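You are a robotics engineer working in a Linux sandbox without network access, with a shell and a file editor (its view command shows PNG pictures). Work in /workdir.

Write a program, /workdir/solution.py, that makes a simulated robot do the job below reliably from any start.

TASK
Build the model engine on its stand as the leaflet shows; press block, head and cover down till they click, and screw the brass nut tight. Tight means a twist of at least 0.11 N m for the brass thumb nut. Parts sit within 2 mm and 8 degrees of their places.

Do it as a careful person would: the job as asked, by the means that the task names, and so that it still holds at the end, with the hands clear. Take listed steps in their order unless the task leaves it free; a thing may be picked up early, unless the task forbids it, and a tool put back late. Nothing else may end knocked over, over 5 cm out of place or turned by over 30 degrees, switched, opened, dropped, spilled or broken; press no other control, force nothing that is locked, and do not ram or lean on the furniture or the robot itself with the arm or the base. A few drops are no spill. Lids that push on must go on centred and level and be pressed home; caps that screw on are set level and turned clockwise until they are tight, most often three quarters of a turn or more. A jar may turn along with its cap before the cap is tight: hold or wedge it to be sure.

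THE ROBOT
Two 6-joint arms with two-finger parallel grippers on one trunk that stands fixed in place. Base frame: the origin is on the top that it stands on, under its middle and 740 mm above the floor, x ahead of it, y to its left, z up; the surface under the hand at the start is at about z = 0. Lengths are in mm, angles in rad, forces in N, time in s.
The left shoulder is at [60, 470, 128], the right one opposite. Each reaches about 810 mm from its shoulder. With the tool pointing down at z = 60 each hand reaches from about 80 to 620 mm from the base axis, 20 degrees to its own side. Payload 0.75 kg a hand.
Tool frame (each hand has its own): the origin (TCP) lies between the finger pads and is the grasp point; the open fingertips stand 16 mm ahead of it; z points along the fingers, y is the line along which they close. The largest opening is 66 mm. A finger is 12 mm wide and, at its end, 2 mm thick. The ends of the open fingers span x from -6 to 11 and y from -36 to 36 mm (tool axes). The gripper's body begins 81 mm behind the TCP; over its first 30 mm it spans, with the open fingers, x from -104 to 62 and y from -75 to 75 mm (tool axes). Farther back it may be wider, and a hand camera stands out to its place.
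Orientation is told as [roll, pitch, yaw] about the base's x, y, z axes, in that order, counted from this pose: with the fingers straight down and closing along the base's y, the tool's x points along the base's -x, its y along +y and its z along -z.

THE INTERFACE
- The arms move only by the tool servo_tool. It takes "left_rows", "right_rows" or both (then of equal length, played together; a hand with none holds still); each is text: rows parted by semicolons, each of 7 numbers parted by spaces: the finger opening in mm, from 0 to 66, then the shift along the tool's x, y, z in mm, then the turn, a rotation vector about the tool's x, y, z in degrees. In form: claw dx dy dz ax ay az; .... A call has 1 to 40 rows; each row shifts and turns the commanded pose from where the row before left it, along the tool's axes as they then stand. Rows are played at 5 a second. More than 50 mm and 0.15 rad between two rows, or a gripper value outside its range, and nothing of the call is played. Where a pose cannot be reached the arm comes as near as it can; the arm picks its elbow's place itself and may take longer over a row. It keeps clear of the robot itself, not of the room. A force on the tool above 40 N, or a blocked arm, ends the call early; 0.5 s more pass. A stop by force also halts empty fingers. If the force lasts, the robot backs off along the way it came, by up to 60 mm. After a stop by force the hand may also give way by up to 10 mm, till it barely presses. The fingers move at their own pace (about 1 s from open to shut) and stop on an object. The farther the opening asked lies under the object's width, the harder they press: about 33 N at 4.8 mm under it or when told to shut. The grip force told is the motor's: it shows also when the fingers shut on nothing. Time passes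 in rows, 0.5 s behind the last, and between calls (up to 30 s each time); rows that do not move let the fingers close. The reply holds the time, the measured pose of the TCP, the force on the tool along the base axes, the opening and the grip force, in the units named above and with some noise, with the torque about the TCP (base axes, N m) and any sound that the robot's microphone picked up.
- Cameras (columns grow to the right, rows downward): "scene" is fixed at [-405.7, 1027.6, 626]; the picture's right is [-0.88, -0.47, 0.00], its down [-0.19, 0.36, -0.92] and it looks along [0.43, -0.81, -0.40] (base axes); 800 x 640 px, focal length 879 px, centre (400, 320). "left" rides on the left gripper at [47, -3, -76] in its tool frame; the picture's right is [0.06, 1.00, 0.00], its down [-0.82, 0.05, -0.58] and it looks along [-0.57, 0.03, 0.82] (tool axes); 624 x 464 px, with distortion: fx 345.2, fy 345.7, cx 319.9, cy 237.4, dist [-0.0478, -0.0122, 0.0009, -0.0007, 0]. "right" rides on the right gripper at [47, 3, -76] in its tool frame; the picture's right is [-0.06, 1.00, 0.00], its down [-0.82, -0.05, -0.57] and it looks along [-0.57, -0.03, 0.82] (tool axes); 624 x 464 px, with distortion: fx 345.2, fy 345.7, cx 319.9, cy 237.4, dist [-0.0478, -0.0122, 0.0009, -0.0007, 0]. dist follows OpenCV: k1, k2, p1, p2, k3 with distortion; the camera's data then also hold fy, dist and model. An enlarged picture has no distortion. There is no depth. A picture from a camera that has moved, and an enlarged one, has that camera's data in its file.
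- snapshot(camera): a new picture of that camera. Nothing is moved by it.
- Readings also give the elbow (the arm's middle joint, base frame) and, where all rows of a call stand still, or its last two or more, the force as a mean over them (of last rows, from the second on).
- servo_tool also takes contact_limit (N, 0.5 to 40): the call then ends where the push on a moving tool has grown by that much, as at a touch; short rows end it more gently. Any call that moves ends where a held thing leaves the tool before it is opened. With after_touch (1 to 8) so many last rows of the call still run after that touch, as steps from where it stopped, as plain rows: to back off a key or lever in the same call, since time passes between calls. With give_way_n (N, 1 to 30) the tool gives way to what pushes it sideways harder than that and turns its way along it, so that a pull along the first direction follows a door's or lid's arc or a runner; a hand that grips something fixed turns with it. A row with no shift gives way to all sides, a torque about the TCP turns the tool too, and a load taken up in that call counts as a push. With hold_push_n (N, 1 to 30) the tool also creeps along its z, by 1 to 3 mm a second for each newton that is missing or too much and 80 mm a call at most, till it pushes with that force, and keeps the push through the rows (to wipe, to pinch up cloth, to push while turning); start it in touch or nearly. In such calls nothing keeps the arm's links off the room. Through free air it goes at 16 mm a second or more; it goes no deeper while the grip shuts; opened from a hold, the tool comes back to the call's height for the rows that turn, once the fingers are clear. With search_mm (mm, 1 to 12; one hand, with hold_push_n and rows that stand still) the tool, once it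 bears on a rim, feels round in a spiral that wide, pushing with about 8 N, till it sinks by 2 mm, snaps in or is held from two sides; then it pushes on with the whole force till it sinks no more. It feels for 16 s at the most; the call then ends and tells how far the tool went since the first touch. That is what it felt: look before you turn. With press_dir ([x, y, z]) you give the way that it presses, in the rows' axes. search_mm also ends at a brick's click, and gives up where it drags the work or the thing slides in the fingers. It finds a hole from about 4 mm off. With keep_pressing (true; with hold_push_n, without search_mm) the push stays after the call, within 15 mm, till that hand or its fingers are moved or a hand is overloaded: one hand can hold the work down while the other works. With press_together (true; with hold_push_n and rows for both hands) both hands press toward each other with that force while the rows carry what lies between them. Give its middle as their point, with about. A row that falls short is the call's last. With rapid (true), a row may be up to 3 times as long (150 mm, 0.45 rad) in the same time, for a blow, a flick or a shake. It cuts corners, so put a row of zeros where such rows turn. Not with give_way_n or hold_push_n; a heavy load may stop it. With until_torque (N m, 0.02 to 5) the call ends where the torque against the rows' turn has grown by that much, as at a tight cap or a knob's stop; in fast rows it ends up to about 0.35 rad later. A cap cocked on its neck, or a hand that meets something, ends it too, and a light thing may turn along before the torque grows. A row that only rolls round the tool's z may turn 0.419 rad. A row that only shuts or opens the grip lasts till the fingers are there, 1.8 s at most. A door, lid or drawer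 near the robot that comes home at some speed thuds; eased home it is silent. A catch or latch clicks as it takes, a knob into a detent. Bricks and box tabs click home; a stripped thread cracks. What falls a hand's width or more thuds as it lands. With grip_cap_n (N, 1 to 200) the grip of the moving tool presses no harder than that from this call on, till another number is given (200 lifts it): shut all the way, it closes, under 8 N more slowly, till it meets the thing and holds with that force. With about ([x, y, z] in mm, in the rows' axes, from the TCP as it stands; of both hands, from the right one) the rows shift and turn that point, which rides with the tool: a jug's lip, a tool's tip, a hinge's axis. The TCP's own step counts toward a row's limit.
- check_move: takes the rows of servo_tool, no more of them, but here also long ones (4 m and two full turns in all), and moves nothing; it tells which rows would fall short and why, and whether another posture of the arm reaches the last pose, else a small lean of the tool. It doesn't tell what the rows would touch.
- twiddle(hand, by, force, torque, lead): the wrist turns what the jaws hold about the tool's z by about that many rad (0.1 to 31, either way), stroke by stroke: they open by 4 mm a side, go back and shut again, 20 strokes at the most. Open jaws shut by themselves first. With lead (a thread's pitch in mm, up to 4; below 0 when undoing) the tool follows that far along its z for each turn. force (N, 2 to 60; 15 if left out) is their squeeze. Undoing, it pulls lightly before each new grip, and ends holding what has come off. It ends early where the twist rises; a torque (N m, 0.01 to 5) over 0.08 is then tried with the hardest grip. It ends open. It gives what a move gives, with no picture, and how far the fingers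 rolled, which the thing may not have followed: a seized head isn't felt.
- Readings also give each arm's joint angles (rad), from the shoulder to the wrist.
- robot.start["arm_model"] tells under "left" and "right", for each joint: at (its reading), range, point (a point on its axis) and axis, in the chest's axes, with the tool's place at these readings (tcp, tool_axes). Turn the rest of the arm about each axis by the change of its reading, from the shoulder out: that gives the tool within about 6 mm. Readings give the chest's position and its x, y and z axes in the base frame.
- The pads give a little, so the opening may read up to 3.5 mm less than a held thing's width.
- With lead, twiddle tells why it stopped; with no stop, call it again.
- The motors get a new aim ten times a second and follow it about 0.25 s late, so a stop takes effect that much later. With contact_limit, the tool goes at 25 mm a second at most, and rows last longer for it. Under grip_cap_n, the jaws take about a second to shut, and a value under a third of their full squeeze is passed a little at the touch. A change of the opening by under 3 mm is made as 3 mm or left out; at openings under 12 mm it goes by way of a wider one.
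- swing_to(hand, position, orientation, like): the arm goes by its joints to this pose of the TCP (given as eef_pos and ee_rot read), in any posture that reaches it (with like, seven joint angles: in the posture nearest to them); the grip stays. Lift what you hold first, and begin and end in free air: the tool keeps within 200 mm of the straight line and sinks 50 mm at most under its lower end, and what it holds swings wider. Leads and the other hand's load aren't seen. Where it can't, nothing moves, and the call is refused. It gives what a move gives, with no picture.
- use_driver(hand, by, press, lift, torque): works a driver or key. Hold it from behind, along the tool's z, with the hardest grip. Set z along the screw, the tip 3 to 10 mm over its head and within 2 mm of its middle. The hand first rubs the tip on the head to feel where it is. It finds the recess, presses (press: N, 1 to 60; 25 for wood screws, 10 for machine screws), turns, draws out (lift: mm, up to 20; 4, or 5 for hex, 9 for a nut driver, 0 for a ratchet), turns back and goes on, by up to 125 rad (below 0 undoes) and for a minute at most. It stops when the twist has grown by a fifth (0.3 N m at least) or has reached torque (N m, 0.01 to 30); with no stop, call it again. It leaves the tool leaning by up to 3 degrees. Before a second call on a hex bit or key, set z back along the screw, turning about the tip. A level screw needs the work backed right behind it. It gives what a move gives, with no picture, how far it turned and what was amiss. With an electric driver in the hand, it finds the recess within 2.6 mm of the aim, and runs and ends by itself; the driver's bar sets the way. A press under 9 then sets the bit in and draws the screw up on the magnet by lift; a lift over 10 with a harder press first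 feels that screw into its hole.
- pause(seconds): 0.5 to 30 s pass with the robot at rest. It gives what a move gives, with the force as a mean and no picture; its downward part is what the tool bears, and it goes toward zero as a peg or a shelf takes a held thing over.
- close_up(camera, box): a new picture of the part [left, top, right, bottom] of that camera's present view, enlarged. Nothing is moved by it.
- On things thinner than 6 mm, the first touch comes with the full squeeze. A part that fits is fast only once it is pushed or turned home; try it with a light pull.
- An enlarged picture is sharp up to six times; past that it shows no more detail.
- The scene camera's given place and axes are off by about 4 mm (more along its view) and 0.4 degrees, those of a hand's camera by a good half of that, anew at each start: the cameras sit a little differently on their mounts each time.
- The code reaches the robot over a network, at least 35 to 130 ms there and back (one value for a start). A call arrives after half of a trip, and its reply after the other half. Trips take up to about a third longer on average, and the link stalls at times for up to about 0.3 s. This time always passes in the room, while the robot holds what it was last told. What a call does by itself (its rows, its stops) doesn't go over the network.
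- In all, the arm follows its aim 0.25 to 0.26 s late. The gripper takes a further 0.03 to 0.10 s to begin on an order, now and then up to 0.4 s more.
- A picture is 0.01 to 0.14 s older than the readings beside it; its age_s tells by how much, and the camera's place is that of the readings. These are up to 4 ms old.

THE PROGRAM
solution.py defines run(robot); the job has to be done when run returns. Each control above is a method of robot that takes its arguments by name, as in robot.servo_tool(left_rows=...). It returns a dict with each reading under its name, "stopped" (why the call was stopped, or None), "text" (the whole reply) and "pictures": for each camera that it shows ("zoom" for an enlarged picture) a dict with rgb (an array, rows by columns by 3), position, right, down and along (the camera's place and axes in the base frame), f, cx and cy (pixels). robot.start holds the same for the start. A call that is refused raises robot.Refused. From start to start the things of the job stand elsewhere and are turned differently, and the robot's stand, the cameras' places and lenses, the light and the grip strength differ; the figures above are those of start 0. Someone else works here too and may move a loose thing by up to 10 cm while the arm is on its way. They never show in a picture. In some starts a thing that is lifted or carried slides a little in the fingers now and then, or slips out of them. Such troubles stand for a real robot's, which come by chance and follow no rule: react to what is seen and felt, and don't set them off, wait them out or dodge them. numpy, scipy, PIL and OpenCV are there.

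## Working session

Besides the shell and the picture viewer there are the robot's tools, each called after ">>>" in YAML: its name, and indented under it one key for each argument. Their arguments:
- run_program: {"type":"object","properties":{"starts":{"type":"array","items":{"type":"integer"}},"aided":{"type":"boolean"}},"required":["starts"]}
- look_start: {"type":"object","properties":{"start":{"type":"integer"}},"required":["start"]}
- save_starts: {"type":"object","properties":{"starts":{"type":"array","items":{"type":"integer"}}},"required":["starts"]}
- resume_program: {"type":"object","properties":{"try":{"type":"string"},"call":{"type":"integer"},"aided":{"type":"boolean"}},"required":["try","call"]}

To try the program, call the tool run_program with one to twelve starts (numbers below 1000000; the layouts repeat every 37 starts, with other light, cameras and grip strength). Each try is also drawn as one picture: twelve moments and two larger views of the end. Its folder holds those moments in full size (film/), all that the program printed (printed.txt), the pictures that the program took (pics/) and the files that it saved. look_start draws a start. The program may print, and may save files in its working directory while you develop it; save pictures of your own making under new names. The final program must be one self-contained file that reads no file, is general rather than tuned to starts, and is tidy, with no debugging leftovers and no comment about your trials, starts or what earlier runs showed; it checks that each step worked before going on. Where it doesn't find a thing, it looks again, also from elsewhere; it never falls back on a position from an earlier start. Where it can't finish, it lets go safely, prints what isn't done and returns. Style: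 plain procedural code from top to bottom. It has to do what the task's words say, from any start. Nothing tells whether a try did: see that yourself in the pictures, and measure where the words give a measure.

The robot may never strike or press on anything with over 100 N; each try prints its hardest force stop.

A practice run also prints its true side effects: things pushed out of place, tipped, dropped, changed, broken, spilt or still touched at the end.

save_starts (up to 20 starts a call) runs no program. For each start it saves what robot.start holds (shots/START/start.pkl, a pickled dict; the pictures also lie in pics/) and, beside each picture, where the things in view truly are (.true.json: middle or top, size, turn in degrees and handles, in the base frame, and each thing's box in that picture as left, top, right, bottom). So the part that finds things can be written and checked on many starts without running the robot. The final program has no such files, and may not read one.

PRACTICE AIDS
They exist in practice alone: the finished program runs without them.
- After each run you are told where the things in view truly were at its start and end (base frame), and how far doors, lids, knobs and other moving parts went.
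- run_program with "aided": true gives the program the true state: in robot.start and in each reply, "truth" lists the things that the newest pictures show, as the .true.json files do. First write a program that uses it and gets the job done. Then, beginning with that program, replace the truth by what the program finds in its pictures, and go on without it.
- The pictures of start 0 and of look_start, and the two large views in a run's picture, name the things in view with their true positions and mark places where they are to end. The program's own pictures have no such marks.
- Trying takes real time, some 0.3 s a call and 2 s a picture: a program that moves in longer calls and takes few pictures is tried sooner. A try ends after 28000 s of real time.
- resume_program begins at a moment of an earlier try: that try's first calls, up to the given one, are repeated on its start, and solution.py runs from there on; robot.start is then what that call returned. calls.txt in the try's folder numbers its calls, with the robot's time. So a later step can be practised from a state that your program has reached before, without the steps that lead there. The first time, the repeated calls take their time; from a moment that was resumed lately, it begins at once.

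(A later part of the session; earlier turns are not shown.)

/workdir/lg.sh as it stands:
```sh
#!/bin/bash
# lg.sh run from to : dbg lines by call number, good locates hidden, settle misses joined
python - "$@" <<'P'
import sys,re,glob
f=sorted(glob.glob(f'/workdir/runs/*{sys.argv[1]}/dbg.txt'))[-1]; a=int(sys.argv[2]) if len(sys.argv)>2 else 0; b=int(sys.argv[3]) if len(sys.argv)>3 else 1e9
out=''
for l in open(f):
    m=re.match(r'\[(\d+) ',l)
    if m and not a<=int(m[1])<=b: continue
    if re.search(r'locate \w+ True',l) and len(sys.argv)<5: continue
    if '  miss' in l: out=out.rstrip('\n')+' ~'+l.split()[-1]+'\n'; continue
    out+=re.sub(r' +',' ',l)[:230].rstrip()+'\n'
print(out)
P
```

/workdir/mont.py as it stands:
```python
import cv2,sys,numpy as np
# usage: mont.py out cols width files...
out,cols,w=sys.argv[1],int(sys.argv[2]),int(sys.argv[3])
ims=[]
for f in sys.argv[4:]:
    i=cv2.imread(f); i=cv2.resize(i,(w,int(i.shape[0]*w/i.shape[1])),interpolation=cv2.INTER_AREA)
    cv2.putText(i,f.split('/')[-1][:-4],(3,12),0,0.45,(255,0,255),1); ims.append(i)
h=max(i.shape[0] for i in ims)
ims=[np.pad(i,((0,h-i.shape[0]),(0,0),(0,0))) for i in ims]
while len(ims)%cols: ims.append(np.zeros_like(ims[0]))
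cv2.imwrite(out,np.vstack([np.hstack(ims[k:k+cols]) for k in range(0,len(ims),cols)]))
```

```bash
cd /workdir && ./lg.sh 016_start10 0 420 | cut -c1-170
```

```text
[12 16] locate right False 0.39 569 True [ 23.21 14.99 3.75 -0.76 46.92 -32.98] 4.0 6
[14 18] locate right False 0.34 465 True [ 13.76 17.41 4.51 -23.07 48.26 -4.58] 4.2 6
[32 44] stock block (array([-218.33, 70.66, 0.93]), 0.43)
[32 44] stock cover (array([139.67, 100.26, 0.17]), 0.38)
[32 44] stock head (array([-40.2 , 68.07, -0.91]), 0.58)
[32 44] stock crank (array([-218.31, -34.98, 24. ]), 0.29)
[32 44] stock cleaner (array([279.8 , 62.2 , 7.03]), 0.65)
[32 44] stock cam (array([204.97, -63.6 , 14.85]), 0.32)
[32 44] stock cam (array([204.9, -13. , 14.8]), 0.34)
[32 44] stock piston (array([-237.17, -107.37, 26.88]), 0.42)
[32 44] stock piston (array([-114.27, -158.06, 13.48]), 0.42)
[32 44] stock piston (array([-322.11, -107.44, 13.23]), 0.38)
[32 44] stock piston (array([-241.34, 135.18, 11.67]), 0.34)
[32 44] stock nut (array([72.71, 35.16, 6.51]), 0.55)
[32 44] stock boot (array([206.93, -94.97, 12.85]), 0.45)
[32 44] stock boot (array([ 317.26, -108.24, 12.07]), 0.44)
[32 44] stock boot (array([192.68, 33.2 , 12.92]), 0.4)
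[32 44] stock boot (array([303.26, 154.28, 2.27]), 0.35)
[32 44] === STEP crank
[38 81] examine crank [array([ 0.42, 0.55, 546.28, 0. ]), array([ 0.23, 0.46, 459.32, -0. ])] [-0.19 0.27 -0.27]
[38 81] PLAN crank 10.565524242611339
[38 81] left [-0.72 0.06 2.16 -0.25 0.86 1.01] [-1.17 0.44 1.46 -0.09 1.06 0.46]
[41 87] refit crank 0.50 0.61 248 [-0.28 -0.05 0.48 0.03 -1.78 -1.21] ~3.99 ~2.05 ~0.63 ~0.45
[46 94] take [ 0.38 0.11 -0.4 0.47 -2.19 5.24]
[47 95] width 26.6 33.4
[50 97] refit crank 0.38 0.57 197 [-0.27 0.1 0.43 0.09 15.08 2.63]
[54 103] refit crank 0.31 0.55 192 [-0. 0.02 -0.06 0.03 0.73 0.88]
[57 105] refit crank 0.31 0.48 164 [-0.1 -0.29 -0.57 0.34 44.69 1.43] ~2.61 ~1.37 ~0.50
[59 108] hover [ 0.38 -0.26 13.8 ]
[60 110] down 9.0 [ 0.04 0.61 10.22 7.69 -9.84 2.66] [5.2, -12.1, -1.1] None None
[61 112] down 4.0 [ 0.28 1.05 4.14 2.78 -5.61 4. ] [-2.5, 7.0, -0.3] None None
[62 113] down -1.0 [ 0.76 0.49 0.71 7.27 -9.96 1.82] [1.3, -3.7, 10.0] None None
[64 113] refit crank 0.20 0.48 162 [-0.58 0.27 0.65 0.04 22.81 -3.87]
[69 119] refit crank 0.17 0.53 218 [ 0.89 0.22 -0.04 -0. -2.16 -0.71]
[69 119] === STEP block
[75 126] examine block [array([ 0.77, 0.67, 540.59, 1. ]), array([ 0.79, 0.57, 462.04, 1. ]), array([ 0.76, 0.51, 299.79, -1. ])] [-0.29 -0.38 -0.93]
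[75 126] PLAN block 2.045653717679071
[75 126] left [-0.58 0.21 1.83 -0.18 0.98 1.09] [-1.18 0.42 1.32 -0.08 1.22 0.44]
[78 130] refit block 0.39 0.76 164 [ 0.09 -0.05 0.31 1.68 3.85 -0.74] ~1.29 ~1.26 ~0.76
[82 136] take [-0.59 0.37 0.46 -2.82 5.37 3.42]
[83 137] width 53.8 32.7
[86 139] refit block 0.22 0.69 140 [ 0.02 -0.37 -0.71 -6.82 -1.97 3.96]
[89 144] refit block 0.32 0.72 146 [ 0.03 0.16 -0.05 2.79 -0.19 0.12]
[92 146] refit block 0.31 0.72 146 [ 0.01 -0.06 -0. -1.09 -0.2 -0.04] ~3.36 ~2.76 ~0.66 ~1.46 ~0.42
[96 151] hover [ 0.05 -0.18 10.89]
[97 152] down 7.0 [ 0.38 0.23 7.86 -4.58 2.39 -1.29] [1.5, -4.1, 3.5] None None
[98 154] down 3.0 [ 0.43 0.18 5.15 -2.76 0.25 -1.26] [1.3, -3.5, 4.4] None None
[99 155] down -1.0 [ 0.28 -0.16 1.35 -0.57 0.08 3.75] [2.5, -5.0, 7.1] None None
[100 156] press 8 [ 0.31 -0.27 0.93 0.36 -3. 5.8 ] None None [4.3, -9.9, 15.7]
[101 158] press 16 [ 0.01 -0.35 0.45 2.48 -1.09 6.2 ] None None [-0.8, 0.0, 17.9]
[102 159] press 22 [ 0.11 -0.16 -0.34 2.51 -0.09 6.17] snap None [2.1, -8.3, 26.4]
[105 161] refit block 0.29 0.69 139 [-0.06 0.09 0.21 2.17 2.62 1.56]
[110 166] refit block 0.26 0.78 168 [-0.32 0.07 0.44 3.17 4.71 4.51]
[110 166] === STEP piston
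[116 178] examine piston [array([ 0.65, 0.32, 55.42, 0.96]), array([ 0.66, 0.31, 52.75, 0.97]), array([ 0.68, 0.29, 52.18, 0.91])] [-0.32 -4.71 1.17]
[126 192] stock piston (array([-114.24, -158.08, 13.38]), 0.47)
[126 192] SETBACK the piston has moved
[132 206] examine piston [array([ 0.64, 0.51, 102.83, 1. ]), array([ 0.6 , 0.45, 91.9 , 1. ]), array([ 0.52, 0.34, 68.56, 0.99])] [ 0.3 0.42 -0.03]
[132 206] PLAN piston 2.8166833723591815
[132 206] left [-1.31 0.18 1.96 -0.02 0.97 1.86] [-1.17 0.35 1.33 -0.03 1.41 2.35]
[135 217] refit piston 0.62 0.72 61 [ -0.52 0.1 1.66 -5.76 -14.28 0.02] ~3.11 ~2.27 ~0.48 ~0.42
[140 224] take [ 0.1 -0.42 0.2 3.45 -2.93 0.75]
[141 225] width 21.6 33.3
[144 227] refit piston 0.53 0.97 43 [ 0.03 -0.26 0.4 -2.06 0.28 -0.01]
[147 230] refit piston 0.46 0.85 39 [-0.02 -0.04 -0.36 2.25 -0.9 -0. ]
[150 233] refit piston 0.00 0.74 30 [-0.2 0.3 0.31 7.33 7.19 0.03] ~1.89 ~1.71 ~0.63 ~1.62 ~0.89 ~1.16 ~1.27 ~1.50 ~0.71
[158 241] hover [-0.4 -0.57 25.14]
[159 243] down 20.0 [ 0.82 0.23 23.51 -6.33 -1.75 -0.6 ] [6.5, -13.0, 2.4] None None
[160 244] down 16.0 [ 0.18 1.04 22.15 1.75 -8.39 -1.09] [6.0, -10.8, 5.6] None None
[162 244] refit piston 0.00 0.80 33 [ 0.05 0.13 0.6 -3.87 1.68 -0.07]
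[167 250] refit piston 0.00 0.00 0 [0. 0. 0. 0. 0. 0.]
[167 250] === STEP piston
[173 259] examine piston [array([ 0.65, 0.48, 88.3 , 1. ]), array([ 0.66, 0.47, 81.93, 1. ]), array([ 0.62, 0.45, 81.9 , 1. ])] [-0.58 -0.19 -0.81]
[173 259] PLAN piston 3.3650785794069416
[173 259] left [-1.02 -0.11 2.28 -0. 0.94 0.69] [-1.19 0.45 1.19 -0.02 1.46 2.33]
[176 264] refit piston 0.57 0.72 57 [ 0.24 -0.71 1.31 -9.45 -21.06 0.08] ~0.96 ~0.56
[179 268] take [ 0.48 -0.22 -0.7 0.55 2.71 0.98]
[180 269] width 21.6 33.0
[183 271] refit piston 0.47 0.84 42 [-0.48 -0.03 -0.51 -3.28 0.58 -0.02]
[186 277] refit piston 0.42 0.81 40 [-0.1 -0.18 -0.06 -8.2 4.38 0.09]
[189 279] refit piston 0.00 0.64 30 [ 0.13 0.24 0.63 0.4 -3.27 0.01] ~1.86 ~1.59 ~1.06 ~0.61 ~0.69 ~0.71 ~0.59
[195 285] hover [-0.38 0.42 25.41]
[196 287] down 20.0 [ 0.16 0.66 21.3 0.13 4.51 2.63] [5.0, -13.0, 3.8] None None
[197 288] down 16.0 [ 0. 0.3 16.79 -2.12 4.35 3.11] [5.9, -13.9, 3.4] None None
[199 288] refit piston 0.00 0.68 29 [ 0.07 0.11 0.25 1.55 1.81 -0.01]
[204 293] refit piston 0.00 0.00 0 [0. 0. 0. 0. 0. 0.]
[204 293] === STEP piston
[210 303] examine piston [array([ 0.63, 0.47, 99.47, 0.95]), array([ 0.62, 0.46, 94.24, 0.95]), array([ 0.61, 0.41, 86.81, 0.95])] [-0.16 0.08 -0.64]
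[210 303] PLAN piston 3.6631594288169333
[210 303] left [-0.98 -0.1 2.37 0.17 1.1 0.54] [-1.2 0.56 1. -0.02 1.54 -2.57]
[213 309] refit piston 0.61 0.66 56 [-0.02 -0.01 0.8 -1.97 -3.72 0.65] ~2.59 ~1.00 ~0.64
[217 314] take [-0.56 0.21 -0.51 4.6 -0.23 1.36]
[218 316] width 21.6 33.1
[221 318] refit piston 0.50 0.87 42 [ 0.58 0.15 0.8 10.32 5.5 -3.36]
[224 326] refit piston 0.00 0.82 39 [ 0.09 -0.07 0.13 -3.95 -2.29 0.04]
[227 328] refit piston 0.00 0.83 36 [-0.01 -0. -0.21 -0.6 -2.62 -0.01] ~2.23 ~1.88 ~1.17 ~0.08
[230 332] hover [-0.05 -0.01 25.15]
[231 333] down 20.0 [ 0.39 0.32 21.33 1.28 -0.08 1.04] [7.0, -18.9, 4.8] None None
[232 335] down 16.0 [ 0.35 0.26 15.51 0.84 -2.02 0.28] [6.0, -18.3, 3.5] None None
[234 335] refit piston 0.00 0.82 34 [ 0.14 0.17 0.19 8.76 -2.37 -0.01]
[239 340] refit piston 0.00 0.00 0 [0. 0. 0. 0. 0. 0.]
[239 340] === STEP piston
[245 348] examine piston [array([ 0.71, 0.75, 184.88, 0. ]), array([ 0.7 , 0.74, 183.22, 0. ]), array([ 0.7 , 0.72, 184.01, 0. ])] [ 1.32 -1.49 -0.13]
[245 348] PLAN piston 5.446388402357012
[245 348] left [-0.26 0.24 2.39 -2.15 0.56 2.63] [-1.02 0.41 1.37 -0.6 1.07 -1.85]
[248 353] refit piston -0.04 0.73 49 [-0.47 -0.47 0.39 1.47 -1.98 1.79]
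[248 353] SETBACK the piston is not where it was
[254 360] examine piston [array([ 0.59, 0.65, 163.56, -0. ]), array([ 0.56, 0.23, 53.61, 0.14])] [ 0.05 -0. -0.03]
[254 360] PLAN piston 5.696659399649129
[254 360] left [-0.27 0.23 2.4 -2.21 0.55 2.7 ] [-1.03 0.41 1.37 -0.6 1.07 -1.85]
[257 366] refit piston -0.04 0.76 53 [-0.13 -0.48 0.93 1.64 -2.15 -0.79]
[257 366] SETBACK the piston is not where it was
[263 373] examine piston [array([ 0.65, 0.74, 168.46, -0. ]), array([ 0.65, 0.73, 168.82, -0. ])] [-0.24 -0. 0.13]
[263 373] PLAN piston 5.4750003798625215
[263 373] left [-0.26 0.24 2.39 -2.18 0.56 2.66] [-1.03 0.41 1.37 -0.6 1.07 -1.85]
[266 381] refit piston -0.03 0.75 53 [ 0.03 -0.47 0.49 -0.51 0.82 -7.38]
[266 381] SETBACK the piston is not where it was
[272 390] examine piston [array([ 0.71, 0.74, 185.39, -0. ]), array([ 0.7 , 0.74, 186.75, -0. ])] [ 0.13 -0.1 -0.03]
[272 390] PLAN piston 5.4453455602484935
[272 390] left [-0.26 0.24 2.39 -2.16 0.57 2.64] [-1.02 0.41 1.37 -0.6 1.07 -1.85]
[275 396] refit piston -0.04 0.74 49 [-0.54 -0.3 0.64 -0.32 0.27 3.76]
[275 396] SETBACK the piston is not where it was
[281 405] examine piston [array([ 0.64, 0.75, 184.44, -0. ]), array([ 0.65, 0.74, 181.44, -0. ]), array([ 0.46, 0.12, 27.67, -0.5 ])] [ 0.14 0. -0.18]
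[281 405] PLAN piston 6.055092771429645
[281 405] left [-0.23 0.25 2.37 -2.04 0.61 2.48] [-1.03 0.41 1.37 -0.6 1.07 -1.85]
[284 411] refit piston -0.03 0.76 54 [-0.56 -0.48 0.57 0.54 -0.54 -3.46]
[284 411] SETBACK the piston is not where it was
[290 420] examine piston [array([ 0.69, 0.71, 176.23, 0. ]), array([ 0.63, 0.39, 96.44, -0.01])] [-0.01 0.04 0.22]
[290 420] PLAN piston 5.503432194951068
[290 420] left [-0.25 0.25 2.38 -2.09 0.58 2.56] [-1.03 0.41 1.37 -0.6 1.07 -1.85]
[293 428] refit piston -0.04 0.73 48 [-0.04 -0.41 0.6 1.62 -1.84 -5.81]
[293 428] SETBACK the piston is not where it was
[293 428] === STEP head
[299 437] examine head [array([ 0.77, 0.69, 478.62, 1. ])] [-0.4 0.21 0.42]
[299 437] PLAN head 2.5650970978891454
[299 437] left [-0.88 0.62 1.29 -0.02 1.18 0.71] [-1.18 0.4 1.24 -0.02 1.46 0.43]
[302 442] refit head 0.67 0.71 213 [-0.04 0.35 1.2 7.68 5.21 -0.48] ~2.85 ~1.28 ~0.85
[306 447] take [-0.8 -0.18 -0.53 1.19 1.08 -5.24]
[307 449] width 53.3 33.0
[310 451] refit head 0.70 0.67 192 [ 0.63 -0.33 -0.5 -5.76 -8.51 -4.04]
[313 455] refit head 0.61 0.76 216 [ 0.01 -0.06 -0.06 -6.88 0.89 -1.5 ]
[316 458] refit head 0.44 0.76 216 [-0.01 -0.02 -0. -1.35 0.4 0.18] ~1.41 ~0.68 ~0.42
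[318 460] hover [ 0.07 0.38 12.36]
[319 461] down 7.0 [ 0.09 0.41 7.33 2.79 -1.21 2.97] [4.8, -14.3, 1.2] None None
[320 463] down 3.0 [ 0.23 0.28 5.29 2.65 -4.22 2.65] [5.8, -12.1, 2.3] None None
[321 464] down -1.0 [-0.12 0.06 1.85 4.48 -8.31 2.18] [5.7, -14.4, 5.9] None None
[322 465] press 8 [ -0.6 0.19 1.37 0.19 -14.12 3.75] None None [2.5, -7.7, 6.6]
[323 467] press 16 [ -0.69 0.19 1.05 0.25 -15.13 5.68] None None [2.8, -7.8, 13.7]
[324 468] press 22 [ -0.79 0.26 0.93 -2.82 -16.01 6.5 ] None None [4.9, -11.5, 21.8]
[325 468] press 27 [ -0.88 0.25 0.81 -2.91 -18. 6.41] None None [3.9, -9.7, 26.1]
[326 470] press 32 [ -1.18 0.26 0.81 -1.91 -18.04 6.43] None None [-0.3, -1.3, 24.4]
[329 472] refit head 0.42 0.76 215 [-0.05 0.04 -0.09 0.42 3.8 0.82]
[334 478] refit head 0.22 0.77 231 [-0.5 0.12 2.17 3.11 7.35 8.51]
[334 478] === STEP cam
[341 490] examine cam [array([ 0.63, 0.41, 235.09, -0.01])] [ 0.43 0.97 -1.89]
[341 490] PLAN cam 3.9472251435868726
[341 490] right [ 0.74 0.16 2.06 0.11 0.91 -0.8 ] [ 1.14 0.46 1.09 0.05 1.55 -0.37]
[344 498] refit cam 0.55 0.46 135 [-0.99 -0.14 1. 0.24 10.87 9.46] ~1.68 ~0.71 ~1.43 ~0.72
[349 504] take [ 0.3 0.53 1.08 -0.44 -2.64 -4.29]
[350 506] width 9.6 32.9
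[353 508] refit cam 0.48 0.45 108 [ 0.24 0.16 1.14 -0.05 -17.79 -3.7 ]
[356 512] refit cam 0.36 0.40 96 [ 0.01 0.03 0.06 -0. -2.21 0.47]
[359 514] refit cam 0.14 0.44 106 [ 1.26 0.03 2.62 0.28 -37.57 -4.68] ~2.16 ~1.10 ~1.22 ~1.32 ~0.18
[363 519] hover [ 0.06 -0.02 13.45]
[364 520] down 8.0 [ 0.15 0.1 10.29 -1.01 4.17 -5.61] [0.1, 1.8, -1.1] None None
[365 522] down 3.5 [-0.28 0.38 7.75 4.84 10.79 1.67] [5.2, 11.0, 7.2] None None
[366 524] down -1.0 [-0.2 0.46 7.46 10.45 22.7 -2.01] [4.2, 7.8, 9.9] None None
[368 524] refit cam 0.14 0.45 107 [ 0.04 -0.18 -0.03 0.08 -1.2 2.99]
[373 530] refit cam 0.00 0.48 130 [-0.26 -0.39 -1.29 -0. -4.6 -1.05]
[373 530] === STEP cam
[379 538] examine cam [array([ 0.67, 0.39, 228.22, -0.04])] [-1.13 1.34 0.92]
[379 538] PLAN cam 3.7533485421453037
[379 538] right [ 0.88 0.03 2.23 0.08 0.81 -0.63] [ 1.2 0.42 1.15 0.05 1.53 -0.31]
[382 545] refit cam 0.48 0.48 125 [ 0.35 -1.29 0.1 0.92 -5.62 27.69] ~1.15 ~1.58 ~0.47
[386 551] take [ 0.42 -0.07 0.53 4.97 0.03 2.27]
[387 552] width 9.6 32.9
[390 554] refit cam 0.44 0.47 113 [ 1.66 0.19 1.89 0.34 -60.9 -9.75]
[393 558] refit cam 0.36 0.41 96 [ 0.06 -0.18 0.09 -0.02 -3.03 4.8 ]
[396 561] refit cam 0.17 0.47 112 [-0.02 -0.01 0.01 -0.01 1.15 -2.19] ~2.25 ~0.62 ~0.33
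[398 563] hover [ 0.02 -0.13 13.84]
[399 565] down 8.0 [-0.91 0.22 9.48 1.5 0.51 -2.71] [5.6, 15.2, 4.4] None None
[400 567] down 3.5 [-0.63 0.1 7.73 3.65 7.39 -1.11] [5.2, 12.8, 5.2] None None
[401 568] down -1.0 [-0.25 0.37 6.26 7.01 16.3 -2.56] [3.6, 10.3, 9.9] None None
[403 568] refit cam 0.14 0.44 104 [ 0. 0.16 0.47 -0.2 21.21 -2.94]
[408 574] refit cam 0.00 0.40 110 [ 0.06 0.53 2.1 0.01 -37.93 0.37]
[408 574] === STEP cover
[414 582] examine cover [array([ 0.49, 0.67, 509.36, 1. ]), array([ 0.52, 0.69, 450.49, 1. ]), array([ 0.52, 0.61, 196.07, -1. ])] [ 0.23 -0.3 -0.06]
[414 582] PLAN cover 2.3542517500797024
[414 582] right [ 0.69 0.49 1.52 0.18 1. -0.88] [ 1.17 0.43 1.11 0.11 1.42 -0.35]
[417 585] refit cover 0.49 0.93 207 [-0.46 0.07 -0.43 -0.59 3.57 2.42] ~2.62 ~1.06
```

```bash
cd /workdir && ./lg.sh 016_start10 420 900 | cut -c1-150 | grep -v "refit boot" | head -120
```

```text
 ~1.06 ~1.01 ~0.97
[422 591] take [-0.84 -0.39 0.9 2.37 0.26 0.69]
[423 593] width 53.3 33.0
[426 595] refit cover 0.51 0.87 180 [-0.71 0.11 0.32 5.47 3.93 3.31]
[429 599] refit cover 0.43 0.88 183 [ 0.05 -0.01 0.03 -0.05 -1.31 0.06]
[432 602] refit cover 0.39 0.88 183 [ 0.02 0.02 -0. 1.14 0.13 -0.22] ~1.87 ~0.67 ~0.71 ~0.81 ~1.01 ~1.07 ~1.06 ~0.64
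[439 609] hover [-0.53 0.14 17.28]
[440 611] down 13.0 [ 0.04 0.87 14.6 2.36 7.22 -3.67] [5.4, 13.4, 3.7] None None
[441 612] down 6.0 [-0.18 0.7 6.22 2.24 5.23 -2.34] [7.4, 16.0, 4.8] None None
[442 614] down -1.0 [-0. 0.66 3.3 4.39 9.13 -1.88] [4.3, 10.9, 4.6] None None
[443 615] press 8 [ 0.91 0.27 1.55 2.21 3.3 -3.52] None None [1.7, 2.8, 5.6]
[444 616] press 16 [ 1. 0.17 1.34 4.31 5.22 -3.69] None None [2.4, 8.3, 13.4]
[445 617] press 22 [ 1.2 0.11 0.81 9.1 2. -2.68] None None [-0.1, 1.4, 13.3]
[446 618] press 27 [ 1. 0.51 -1.24 10.8 -2.11 -0.99] snap, snap None [0.6, 7.2, 18.1]
[449 621] refit cover 0.34 0.88 182 [-0.23 -0.14 0.35 -9.47 3.38 -5.07]
[454 626] refit cover 0.33 0.93 209 [ 0.7 -0.76 0.09 3.29 -1.51 -0.88]
[454 626] === STEP boot
[460 638] examine boot [array([ 0.74, 0.68, 72.61, 1. ]), array([ 0.72, 0.69, 72.78, 1. ]), array([ 0.73, 0.68, 72.34, 1. ])] [-0.08 0.06 -0.02]
[460 638] PLAN boot 4.975184612431819
[460 638] right [ 0.62 0.39 1.71 0.33 1.18 -2.21] [1.22 0.46 1.03 0.04 1.31 0.06]
[468 649] take [ 0.02 0.13 1.16 2.1 -0.53 4.61]
[469 650] width 12.2 33.0
[479 661] hover [-0.28 0.1 12.19]
[480 663] down 8.0 [ 0.23 0.06 10. -0.69 -6.67 -2.23] [6.1, 17.0, 4.6] None None
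[481 664] down 3.5 [-0.32 -0.03 5.15 -1.59 -1.91 -2. ] [5.3, 19.3, 5.2] None None
[482 666] down -1.0 [-0.37 -0.01 -0.07 -0.77 -0.12 -0.89] [5.8, 16.1, 5.4] None None
[489 671] === STEP boot
[495 684] examine boot [array([ 0.69, 0.62, 68.69, 1. ]), array([ 0.71, 0.61, 66.74, 1. ]), array([ 0.71, 0.6 , 66.9 , 1. ])] [-0.61 0.2 0.98]
[495 684] PLAN boot 4.777891741620249
[495 684] right [ 0.81 -0.14 2.42 0.05 0.96 0.05] [ 1.23 0.49 0.96 -0.03 1.53 -2.55]
[503 697] take [ 0.57 -0.67 -0.83 -2.1 0.23 1.53]
[504 698] width 12.5 32.4
[523 721] hover [-1.76 1.97 15.68]
[524 723] down 8.0 [-1.33 0.65 9.35 -2.59 -7.82 -1.06] [4.1, 12.8, 2.6] None None
[525 724] down 3.5 [ 0.13 -0.02 1.67 -0.69 -6.71 0.81] [7.1, 19.3, 5.6] None None
[526 726] down -1.0 [-0.28 0.07 1.42 -0.72 -1.81 1.78] [5.4, 16.2, 4.7] None None
[533 731] === STEP boot
[539 742] examine boot [array([ 0.71, 0.66, 70.29, 1. ]), array([ 0.69, 0.67, 70.91, 1. ]), array([ 0.68, 0.67, 70.56, 1. ])] [-0.07 -0. -0.47]
[539 742] PLAN boot 5.015448307080738
[539 742] right [1.01 0.05 2.19 0.05 0.87 1.14] [ 1.18 0.5 0.93 0.05 1.68 -2.6 ]
[547 757] take [-0.08 0.28 0.83 -0.4 0.23 -1.69]
[548 758] width 12.5 32.4
[564 780] hover [-0.1 0.14 13.43]
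[565 782] down 8.0 [-0.34 0.33 8.56 -0.71 0.23 1.52] [7.0, 14.3, 5.5] None None
[566 783] down 3.5 [-0.03 -0.06 5.69 -2.47 -3.76 -0.21] [6.6, 13.3, 5.0] None None
[567 784] down -1.0 [-0.33 -0.07 -0.19 -3.24 -5.76 -1.3 ] [7.3, 15.4, 7.0] None None
[574 790] === STEP boot
[580 804] examine boot [array([ 0.66, 0.52, 55.87, 1. ]), array([ 0.64, 0.53, 54.27, 1. ]), array([ 0.62, 0.52, 56.06, 1. ])] [-0.56 -0.53 0.51]
[580 804] PLAN boot 5.1094144937327455
[580 804] right [0.37 0.43 1.65 0.05 1.03 1.97] [ 1.16 0.37 1.13 0.05 1.6 -2.62]
[586 814] take [-0.43 0.27 -0.24 2.49 -2.59 3.84]
[587 815] width 12.5 33.3
[600 837] hover [-0.25 -0.23 13.66]
[601 838] down 8.0 [-0.28 -0.16 9.37 -0.93 -3.26 -0.7 ] [5.1, 12.5, 4.6] None None
[602 840] down 3.5 [-0.38 0.22 3.19 -1.22 -6.09 -0.81] [6.3, 13.9, 3.4] None None
[603 841] down -1.0 [-0.18 -0.08 -0.23 -0.95 -3.36 2.02] [5.8, 14.7, 6.2] None None
[610 846] === STEP cleaner
[616 856] examine cleaner [array([ 0.82, 0.78, 268.07, 1. ]), array([ 0.79, 0.78, 269.84, -1. ])] [-0.01 0.08 0.2 ]
[616 856] PLAN cleaner 4.339507756070566
[616 856] right [ 0.54 0.32 1.84 0.04 1.08 -0.02] [ 1.14 0.57 0.89 -0.07 1.57 -2.13]
[619 860] refit cleaner 0.24 0.72 83 [-0.02 -0.22 -0.22 -4.98 0.18 -0.01] ~1.27 ~0.98
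[622 864] take [ 0.91 -0.31 -0.42 0.69 -1.47 -1.3 ]
[623 866] width 48.5 32.9
[624 867] SETBACK the right arm was stopped: stopped in row 3 (right hand): the held thing left the tool; the commanded pose is now the measured one
[633 878] examine cleaner [] []
[643 892] stock cleaner []
[643 892] stock cleaner (array([287.77, 57.05, 13.42]), 0.0)
[643 892] SETBACK the cleaner has moved
[669 934] stock cleaner (array([-326.51, -314.19, 73.02]), 0.0)
[669 934] stock cleaner (array([-325.6 , -313.42, 73.42]), 0.0)
[669 934] stock piston (array([-240.19, 133.46, 11.73]), 0.36)
[669 934] stock nut (array([71.99, 35.29, 8.98]), 0.17)
[669 934] SETBACK no loose cleaner is to be seen
[695 978] stock cleaner (array([-359.69, -335.23, 70.79]), 0.0)
[695 978] stock cleaner (array([-359.26, -333.51, 72.21]), 0.0)
[695 978] stock piston (array([-240.14, 133.76, 11.24]), 0.36)
[695 978] stock nut (array([72.46, 35.33, 6.09]), 0.54)
[695 978] SETBACK no loose cleaner is to be seen
[720 1023] stock cleaner (array([ -62.49, -342.58, 55.79]), 0.04)
[720 1023] stock cleaner (array([ -70.81, -329.63, 62.29]), 0.02)
[720 1023] stock piston (array([-240.31, 133.71, 11.43]), 0.34)
[720 1023] stock nut (array([72.55, 35.22, 6.19]), 0.49)
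[720 1023] SETBACK no loose cleaner is to be seen
[746 1069] stock cleaner (array([ 87.25, -335.32, 69.35]), 0.01)
[746 1069] stock cleaner (array([ 87.31, -335.28, 69.36]), 0.01)
[746 1069] stock piston (array([-240.19, 133.7 , 11.32]), 0.37)
[746 1069] stock nut (array([72.42, 35.28, 6.19]), 0.64)
[746 1069] SETBACK no loose cleaner is to be seen
[746 1069] === STEP nut
[752 1084] examine nut [array([ 0.8 , 0.51, 65.25, 1. ]), array([ 0.81, 0.3 , 41.03, -1. ])] [-0.08 -0.04 0.55]
[752 1084] PLAN nut 3.8798659573636884
[752 1084] right [0.87 0.54 1.47 0.21 1.04 1.96] [ 1.11 0.53 0.9 -0.01 1.54 -2.68]
[755 1094] refit nut 0.75 0.69 36 [ 0.35 0.21 -0.29 41.19 -18.31 -0.31] ~1.32 ~1.64 ~0.46 ~1.97 ~1.24 ~1.06
[762 1103] take [-0.4 0.77 0.86 8.79 10.36 -1.6 ]
[763 1104] width 24.2 32.9
[766 1106] refit nut 0.76 0.77 31 [ 0.18 -0.03 -0.36 -19.1 19.92 0.26]
[770 1120] refit nut -0.07 0.71 29 [-0.08 -0.05 0.09 -7.14 7.46 -0.06]
[773 1123] refit nut -0.09 0.74 30 [-0. 0.12 0.15 10.58 -2.11 0.11] ~1.19 ~3.50 ~1.83 ~0.61 ~0.74 ~0.74 ~0.67
[779 1129] hover [ 0.46 0.5 16.08]
[780 1131] down 11.0 [-0.54 0.91 12.87 -1.28 1.17 0.68] [8.8, 16.4, 5.9] None None
[781 1132] down 7.0 [-0.14 0.34 10.2 2.84 -7.03 -0.17] [0.4, 1.2, -1.3] None None
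[782 1134] down 3.0 [-0.04 0.34 5.11 1.52 -8.31 -1.26] [7.4, 14.2, 5.8] None None
[784 1134] refit nut -0.03 0.77 31 [ -0.14 -0.13 0.14 -27.31 20.59 -0.52]
[789 1140] refit nut -0.02 0.81 44 [-0.12 0.19 5.12 5.35 4. -0.01]
[789 1140] END cpu 229
```

```bash
cd /workdir && ls runs/016_start10 | grep -v "^s0" | head -40; sed -n '620,626p' runs/016_start10/calls.txt | cut -c1-300; cat runs/016_start10/printed.txt | tail; cat dev.py | head -80
```

```text
calls.txt
dbg.txt
film
film.png
log.pkl
pics
printed.txt
solution.py
state110.pkl
state167.pkl
state204.pkl
state239.pkl
state293.pkl
state32.pkl
state334.pkl
state373.pkl
state408.pkl
state454.pkl
state489.pkl
state533.pkl
state574.pkl
state610.pkl
state69.pkl
state746.pkl
state789.pkl
620 861.1 s servo_tool
621 862.5 s servo_tool
622 864.1 s servo_tool
623 865.5 s servo_tool
624 866.7 s servo_tool
625 867.9 s servo_tool
626 869.9 s servo_tool
import pickle,sys,json,time,re,glob,os
for f in sorted(glob.glob('/workdir/src/*.py')): exec(compile(open(f).read(),f,'exec'))
np.set_printoptions(precision=2,suppress=True,linewidth=200)
def draw(view,shown,others=(),k=1,label=None):
    im=np.clip(view.rgb,0,255).astype(np.uint8)[:,:,::-1].copy()
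    if k!=1: im=cv2.resize(im,None,fx=k,fy=k,interpolation=cv2.INTER_CUBIC)
    if len(shown):
      m=marks_in(view,shown,others)
      for a,b,l in zip(project(view,m[:,:3]),project(view,m[:,:3]+m[:,3:6]),m[:,6]):
        d=unit(b-a)*1.5;a=(a+.5)*k-.5
        cv2.line(im,tuple(((a-d)*16).astype(int).tolist()),tuple(((a+d)*16).astype(int).tolist()),[(255,0,255),(255,255,0),(0,0,255)][int(l)],1,cv2.LINE_AA,4)
    if label: cv2.putText(im,label,(3,14),0,.5,(0,0,0),3);cv2.putText(im,label,(3,14),0,.5,(255,255,255),1)
    return im
def sheet(ims,cols=3,out='/workdir/v/a.png',w=None):
    if w: ims=[cv2.resize(i,(w,int(i.shape[0]*w/i.shape[1])),interpolation=cv2.INTER_AREA) for i in ims]
    H=max(i.shape[0] for i in ims);W=max(i.shape[1] for i in ims)
    ims=[np.pad(i,((0,H-i.shape[0]),(0,W-i.shape[1]),(0,0))) for i in ims]
    while len(ims)%cols: ims.append(ims[0]*0)
    cv2.imwrite(out,np.vstack([np.hstack(ims[k:k+cols]) for k in range(0,len(ims),cols)]))
def load(path):
    d=pickle.load(open(path,'rb'))
    for v in d['views']:
        v.rgb=cv2.imdecode(v.rgb,-1).astype(np.float32); v.free=v.free.astype(np.float32); colour_view(v)
    return d
MR=np.repeat([1,1000],3); QUIET=[False]; DBG=[]
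def dbg(*a):
    DBG.append(a)
    if not QUIET[0]: print(*a)
def read_log(path):
    f=open(path+'/log.pkl','rb')
    while True:
        try: name,k,r=pickle.load(f)
        except EOFError: return
        for p in (r.get('pictures') or {}).values(): p['rgb']=cv2.imdecode(p['rgb'],-1)
        yield name,k,r
def fixed_things(): return [Record(kind='room',T=np.eye(4),landmark=False),Record(kind='robot',T=ROUGH_BASE,landmark=False),Record(kind='leaflet',T=shift(0,175,TABLE),landmark=False),
      Record(kind='mat',T=np.eye(4),landmark=True),Record(kind='stand',T=SUMP,landmark=True)]
def replay(path):
    log=read_log(path); rb=Record(start=next(log)[2]); rb.snapshot=lambda camera:rb.pic
    things=fixed_things(); A={h:make_arm(rb,h,things) for h in('left','right')}; views=[]; truth={}
    for name,k,r in log:
        for t in r.get('truth',[]):
            if not any(n==t['name'] and norm(np.subtract(c,t['centre']))<4 for n,c in truth): truth[(t['name'],tuple(t['centre']))]=t
        if name=='servo_tool':
            for a in A.values(): take_readings(a,r)
        if name=='snapshot':
            rb.pic=r; a=A[k['camera']]
            if not hasattr(a,'eye'): mount_camera(a); continue
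            v=picture(a)
            if locate(a,v): views.append(v)
    return list(A.values()),things,views,list(truth.values())
def cached(i):
    V,T,B=pickle.load(open(f'/workdir/cache/{i}.pkl','rb'))
    for v in V: v.rgb=v.rgb.astype(np.float32); v.free=v.free.astype(np.float32); colour_view(v)
    things=fixed_things(); things[1].T=B
    return V,T,things
def layouts(): return sorted(int(os.path.basename(f)[:-4]) for f in glob.glob('/workdir/cache/[0-9]*.pkl'))
def crop(v,c,rad,shown=(),size=120,label=None):
    k=size/2/(rad*v.focal[0]/norm(c-v.T[:3,3]));p=project(v,c);M=np.array([[k,0,size/2-k*p[0]],[0,k,size/2-k*p[1]]])
    w=lambda a:cv2.warpAffine(a,M,(size,size),flags=cv2.INTER_LINEAR)
    return draw(Record(T=v.T,rgb=w(v.rgb),free=w(v.free),mat=w(v.mat),lens=v.lens,focal=v.focal*k,centre=v.centre*k+M[:,2]),shown,label=label)
def seeing(V,c,things=()): return sorted([v for v in V if sample(v.free,project(v,c[None]+np.r_[np.eye(3),-np.eye(3)]*10)).min()>.9 and not hidden(c[None],v.T[:3,3],things)[0]],key=lambda v:norm(v.T[:3,3]-c))
PAL=np.array([(255,0,255),(0,130,0),(130,170,200),(40,60,110),(255,0,0),(0,0,255),(0,120,255),(0,255,255),(0,150,150),(255,255,255),(0,0,0)],np.uint8)
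def joint_log(path,hand):
    log=read_log(path); rb=Record(start=next(log)[2]); a=make_arm(rb,hand,[]); C=forward(a,a.q); out=[]
    for n,(name,k,r) in enumerate(log,1):
        if hand+'_eef_pos' not in r: continue
        take_readings(a,r)
        if hand+'_rows' in k:
            for row in k[hand+'_rows'].split(';'):
                x=np.array(row.split(),float); C=C@pose(rot(np.radians(x[4:])),x[1:4])
            if r['stopped']: C=forward(a,a.q)
            out.append(Record(n=n,t=r['t'],q=a.q,aim=backward(a,C),rows=k[hand+'_rows'].count(';')+1,F=np.array(r[hand+'_ft_force']),M=np.array(r[hand+'_torque']),r=r))
    return a,out
```

```bash
cd /workdir && ./lg.sh 016_start7 0 420 | cut -c1-150 | grep -v "examine\|PLAN\|stock\|take \|width" | head -120
```

```text
[33 52] === STEP crank
[39 89] left [-0.9 0.16 2.02 0.05 1.04 0.56] [-1.19 0.69 1.02 -0.03 1.55 0.34]
[42 98] refit crank 0.32 0.60 224 [ 0.31 0.09 0.49 0.08 11.4 1.44] ~3.77 ~2.24 ~0.75 ~1.36 ~0.41
[52 108] refit crank 0.37 0.58 196 [ -0.08 0.34 0.61 -0.06 -11.84 -1.84]
[55 113] refit crank 0.28 0.58 196 [ 0.5 -0.09 -0.01 0. 7.7 0.91]
[58 116] refit crank 0.25 0.55 185 [ 0.01 -0.1 -0.04 0. -0.32 1.32] ~1.15 ~0.67 ~1.34 ~0.94 ~1.12 ~1.89 ~1.70 ~1.20 ~0.97 ~1.11
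[68 126] hover [ 0.54 0.52 15.26]
[69 128] down 9.0 [-0.28 0.3 10.33 -3.13 4.49 2.39] [8.1, -18.7, 0.6] None None
[70 129] down 4.0 [ 0.39 0.49 6.51 -2.3 -0.44 0.86] [6.7, -17.6, 2.0] None None
[71 131] down -1.0 [ 0.14 0.4 1.12 -0.33 -2.81 3.88] [5.6, -14.2, -1.1] None None
[73 131] refit crank 0.21 0.53 177 [-0.01 -0.27 0.02 -0.01 0.26 1.67]
[78 136] refit crank 0.11 0.67 265 [-0.67 0.17 -0.09 0. -8.7 5.83]
[78 136] === STEP block
[84 145] left [-0.55 0.22 1.82 -0.24 1.02 1.06] [-1.13 0.4 1.33 -0.15 1.26 0.41]
[87 149] refit block 0.34 0.78 172 [ 0.3 -0.53 0.21 -3.26 0.47 0.88] ~1.51 ~0.52 ~1.19 ~0.92
[96 159] refit block 0.28 0.69 137 [ 0.62 -0.34 0.84 -7.9 -2.08 -0.51]
[99 164] refit block 0.36 0.72 143 [ 0.01 0.41 -0.06 7.25 0.4 0.85]
[102 167] refit block 0.32 0.72 141 [ 0.04 0.17 -0. 3.34 -0.21 -0.01] ~2.92 ~1.50 ~1.14 ~0.41
[105 170] hover [-0.28 0.23 11.38]
[106 172] down 7.0 [-0.01 0.26 7.97 -3.08 7.82 -0.19] [1.3, -3.3, 3.4] None None
[107 173] down 3.0 [ 0.67 0.16 5.02 -4.11 2.86 -1.58] [2.3, -4.5, 3.6] None None
[108 175] down -1.0 [ 0.43 -0.14 1.08 -5.16 -1.27 -1.27] [3.4, -7.2, 7.8] None None
[109 176] press 8 [ 0.36 -0.42 0.67 0.69 -1.16 -3.54] None None [4.5, -10.5, 15.9]
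[110 177] press 16 [-0.03 -0.49 0.41 1.68 1.7 -2.19] None None [1.5, -4.1, 18.8]
[111 178] press 22 [ 0.16 -0.31 -0.49 1.64 1.71 -2.37] snap None [4.2, -10.3, 24.1]
[114 180] refit block 0.30 0.72 141 [ -1.04 -0.79 0.62 -11.11 3.76 2.78]
[119 185] refit block 0.25 0.79 171 [-0.81 -0.37 0.18 -3.06 8.78 -0.41]
[119 185] === STEP piston
[125 196] left [-0.96 -0.12 2.29 -0.08 0.96 0.54] [-1.13 0.34 1.34 -0.09 1.45 2.33]
[128 201] refit piston 0.61 0.81 64 [-0.42 0.14 1.34 -2.1 -5.92 -0.01] ~1.82 ~1.21 ~1.26 ~0.35
[137 212] refit piston 0.57 0.90 43 [ 0.67 0.02 -0.65 -3.36 -28.6 -0.07]
[140 217] refit piston 0.36 0.73 34 [ 0.08 0.27 0.9 -0.99 2.03 -0. ]
[143 220] refit piston -0.00 0.71 32 [-0.11 0.2 0.27 4.32 5.71 -0.02] ~0.96 ~1.69 ~0.45
[145 222] hover [-0.06 -0.4 24.54]
[146 224] down 20.0 [ 0.02 0.45 21.93 -4.06 4.23 -1.6 ] [5.6, -11.8, 3.0] None None
[147 225] down 16.0 [-0.32 0.3 17.23 -2.99 1.6 -2.18] [5.1, -13.6, 2.6] None None
[149 225] refit piston 0.00 0.72 31 [ 0.04 -0.07 -0.3 1.53 -0. 0.02]
[154 230] refit piston 0.00 0.00 0 [0. 0. 0. 0. 0. 0.]
[154 230] === STEP piston
[160 241] left [-0.89 -0.14 2.32 -0.03 1.09 0.33] [-1.2 0.36 1.32 0.03 1.35 2.23]
[163 247] refit piston 0.62 0.76 50 [ 0.09 -0.13 1.24 6.92 -8.95 -0. ] ~3.66 ~0.42 ~1.50 ~0.28
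[172 257] refit piston 0.56 0.83 35 [-0.39 -0.09 -0.27 -5.02 3.41 -0.01]
[175 263] refit piston 0.15 0.67 26 [ -0.54 -1.78 2.81 -143.21 38.64 2.83]
[178 265] refit piston 0.00 0.65 27 [ 0.11 -0.02 -1.11 -1.09 -6.04 -0.03] ~0.58 ~0.44
[179 267] hover [ 0.26 0.07 25.96]
[180 268] down 20.0 [ -0. -0.07 25.7 4.52 -15.42 2.39] [3.3, -11.1, 4.9] None None
[181 271] down 16.0 [ 0.34 -0.26 25.48 8.86 -11.76 -0.34] [-4.0, 10.2, 9.4] None None
[183 271] refit piston 0.00 0.64 26 [ 0.07 -0.11 0.07 -6.73 -4.03 -0.02]
[188 276] refit piston 0.00 0.00 0 [0. 0. 0. 0. 0. 0.]
[188 276] === STEP piston
[194 289] left [-0.21 0.75 1.34 -0.4 1.86 0.09] [-0.89 0.39 1.45 -0.88 1.21 1.59]
[197 294] refit piston 0.45 0.81 96 [ 0.21 -0.04 -0.05 0.05 0.01 1.54] ~2.66 ~1.41 ~1.21 ~1.33 ~0.58
[207 305] refit piston 0.52 0.84 65 [ -0.19 -0.48 -0.77 6.62 -0.99 -14.85]
[210 312] refit piston 0.09 0.84 67 [-0.04 0.04 0.01 -0.17 0.58 0.03]
[213 315] refit piston 0.25 0.83 52 [ 0.02 0.01 -0. 0.12 -0.56 0. ] ~2.92 ~2.75 ~2.74 ~3.81 ~3.06 ~3.15 ~3.72 ~3.80 ~3.82 ~3.91
[223 327] hover [ 3.27 -1.39 29.32]
[224 328] down 20.0 [ 2.36 -1.81 29.17 8.51 -17. 3.97] [0.4, -10.0, 23.6] None None
[225 331] down 16.0 [ 2.55 -1.99 28.6 4.38 -24.09 3.85] [6.7, -15.9, 30.4] None None
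[227 331] refit piston 0.22 0.85 50 [ 0.14 -0.09 -0.04 -1.42 -0.49 -0.03]
[232 337] refit piston 0.00 0.00 0 [0. 0. 0. 0. 0. 0.]
[232 337] === STEP piston
[238 345] right [ 1.5 0.63 1.64 -1.69 0.41 1.67] [ 1.4 0.3 1.53 -0.55 1.27 -1.55]
[241 356] locate right False 0.44 168 True [-10.95 -6.1 1.56 -7.5 0.32 19.79] 8.9 6
[242 356] refit piston 0.29 0.63 43 [ -0.05 0.08 0.82 0.83 1.77 -11.38] ~1.74 ~1.32 ~0.48
[250 365] refit piston 0.07 0.83 33 [ 0.64 0.11 -0.57 4.72 13.59 -2.86]
[253 374] refit piston 0.00 0.86 36 [-0.24 0.29 -1.74 11.62 6.98 0.02]
[256 376] refit piston 0.00 0.76 32 [ -0.06 -0.26 0.1 -11.02 2.19 -0.06] ~4.56 ~1.65 ~0.73 ~0.46
[259 380] hover [-0.2 -0.39 24.62]
[260 381] down 20.0 [ 0.42 0.11 20.04 -0.53 5.48 2.09] [0.9, 2.9, 4.0] None None
[261 383] down 16.0 [ 0.66 -0.18 15.52 0.95 9.64 6.12] [0.1, 5.1, 3.1] None None
[263 383] refit piston 0.00 0.80 34 [-0.13 -0.11 0.07 -3.54 6.11 -0.02]
[268 388] refit piston 0.00 0.00 0 [0. 0. 0. 0. 0. 0.]
[268 388] === STEP head
[275 400] left [-0.82 0.87 0.83 -0.09 1.44 -2.52] [-1.13 0.39 1.26 -0.09 1.49 0.4 ]
[278 405] refit head 0.70 0.80 240 [ 0.15 -0.21 0.61 3.38 -4.16 -3.29] ~1.70 ~1.02 ~1.14 ~0.86
[287 415] refit head 0.70 0.78 223 [ 1.31 -0.15 0.59 -4.43 -4.08 3.89]
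[290 423] refit head 0.61 0.80 227 [-0.01 -0.02 -0.08 -3.46 1.11 -0.96]
[293 426] refit head 0.51 0.78 220 [-1.13 0.01 -2.62 1.21 87.44 1.27] ~2.79 ~3.97 ~3.47 ~3.76 ~3.65 ~4.61 ~3.21 ~3.14 ~3.15 ~3.08
[303 439] hover [ 1.49 -0.23 19.5 ]
[304 441] down 7.0 [ 1.58 -0.72 19.94 5.74 -19.84 -2. ] [-1.4, 3.4, 0.9] stopped in row 6 (left hand): the force on the tool passed its limit at 40 N 
[305 446] down 3.0 [ 0.72 -0.05 18.87 2.46 -21.43 -4.83] [-3.4, 5.7, -0.3] stopped in row 23 (left hand): the force on the tool passed its limit at 40
[306 451] down -1.0 [ 0.87 -0.1 16.31 -1.39 -22.63 -2.03] [-2.8, 4.8, -3.9] stopped in row 23 (left hand): the force on the tool passed its limit at 4
[307 452] press 8 [ 0.98 -0.29 16.42 -1.25 -21.84 0.09] None None [-3.4, 5.8, 3.2]
[308 453] press 16 [ 0.98 -0.39 16.32 -1.24 -21.85 0.06] None None [0.6, -4.2, 17.5]
[309 454] press 22 [ 1. -0.76 16.08 0.97 -19.24 3.46] None None [-3.4, 4.4, 15.9]
[310 455] press 27 [ 0.99 -0.86 15.88 0.98 -19.25 3.4 ] None None [4.5, -13.3, 32.1]
[311 456] press 32 [ 0.92 -1.02 15.68 5. -15.42 4.12] None None [3.1, -11.3, 33.8]
[314 459] refit head 0.16 0.28 78 [ 0.43 0.24 -0.47 2.03 10.03 -3. ]
[319 465] refit head 0.18 0.18 54 [ -1.06 1.23 -1.97 32.47 3.71 -10.21]
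[319 465] === STEP cam
[326 475] right [ 0.87 0.06 2.19 0.07 0.89 -0.68] [ 1.13 0.47 1.07 0.07 1.6 -0.43]
[329 480] refit cam 0.58 0.46 130 [-0.22 0.41 -0.48 0.02 7.06 -5.04] ~2.65 ~2.41 ~0.98 ~0.76
[338 490] refit cam 0.45 0.45 111 [-0.2 0.05 0.54 -0.07 -1.97 -5.34]
[341 493] refit cam 0.34 0.40 101 [-0.04 -0.23 -0.13 -0.02 1.69 1.49]
[344 496] refit cam 0.27 0.39 108 [ 0.05 -0.07 2.86 -1.11 94.34 -4.1 ] ~3.19 ~0.41
[345 498] hover [ 0.03 0.29 13.53]
[346 500] down 8.0 [ 0.02 2.24 11.47 8.38 8.58 -1.12] [3.3, 4.0, 12.5] None None
[347 502] down 3.5 [ 0.28 4.75 8.23 15.27 12.54 -0.28] [6.6, 9.8, 16.7] None None
[348 504] down -1.0 [ 0.31 4.86 8.01 17.22 17.64 -1.57] [4.6, 8.8, 20.7] None None
[349 504] locate right False 0.46 223 False [-1.02 0.13 0.1 0.72 -4.17 -3.92] 5.4 6
[350 504] refit cam 0.06 0.33 90 [ 0.19 0.5 -0.62 -0.61 12.87 -18.21]
[355 510] refit cam -0.08 0.39 114 [ -0.45 0.96 -0.4 -0.04 -60.02 -17.29]
[355 510] === STEP cam
[361 519] right [ 0.77 0.44 1.64 0.08 1.13 -0.84] [ 1.18 0.43 1.12 0.08 1.58 -0.38]
[364 523] refit cam 0.55 0.44 128 [ 0.05 -0.33 0.1 -0.68 13.96 0.69] ~3.02 ~0.72 ~1.10 ~0.54
[373 534] refit cam 0.54 0.44 109 [ -0.23 0.02 -0.05 1.1 -25.72 0.9 ]
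[376 538] refit cam 0.30 0.41 101 [ 1.44 0. 2.37 0.19 -38.69 0.86]
[379 541] refit cam 0.21 0.47 117 [-0.28 0.01 1.04 -0.36 28.02 -9.46] ~2.34 ~2.15 ~2.14 ~2.04 ~1.76 ~1.66 ~1.62 ~1.63 ~1.43 ~1.35
[389 552] hover [-0.05 1.03 14.44]
[390 553] down 8.0 [ 0.16 0.53 13.89 11.51 22.55 -2.73] [3.7, 6.8, 23.2] None None
[391 556] down 3.5 [ 0.07 -0.37 13.95 8.3 22.19 2.33] [3.2, 4.7, 22.4] None None
[392 558] down -1.0 [-0.2 -0.68 12.73 8.38 25.39 -0.11] [3.9, 4.5, 28.0] None None
[394 558] refit cam 0.16 0.41 102 [ 0.23 -0.18 0.43 0.17 -12.41 6.53]
[396 563] SETBACK the right arm was stopped: stopped in row 4 (right hand): the held thing left the tool; the commanded pose is now the measured one
[401 571] locate right False 0.44 726 False [ 0.44 -0.63 -1.59 3.02 3.08 1.77] 3.6 6
```

```bash
cd /workdir && python mont.py v/a.png 4 400 runs/016_start7/s0137* runs/016_start7/s0143* runs/016_start7/s0149* runs/016_start7/s0154* runs/016_start7/s0172* runs/016_start7/s0175* runs/016_start7/s0178* runs/016_start7/s0183* runs/016_start7/s0188* runs/016_start7/s0210* runs/016_start7/s0213* runs/016_start7/s0232*
```

```text
(no output)
```

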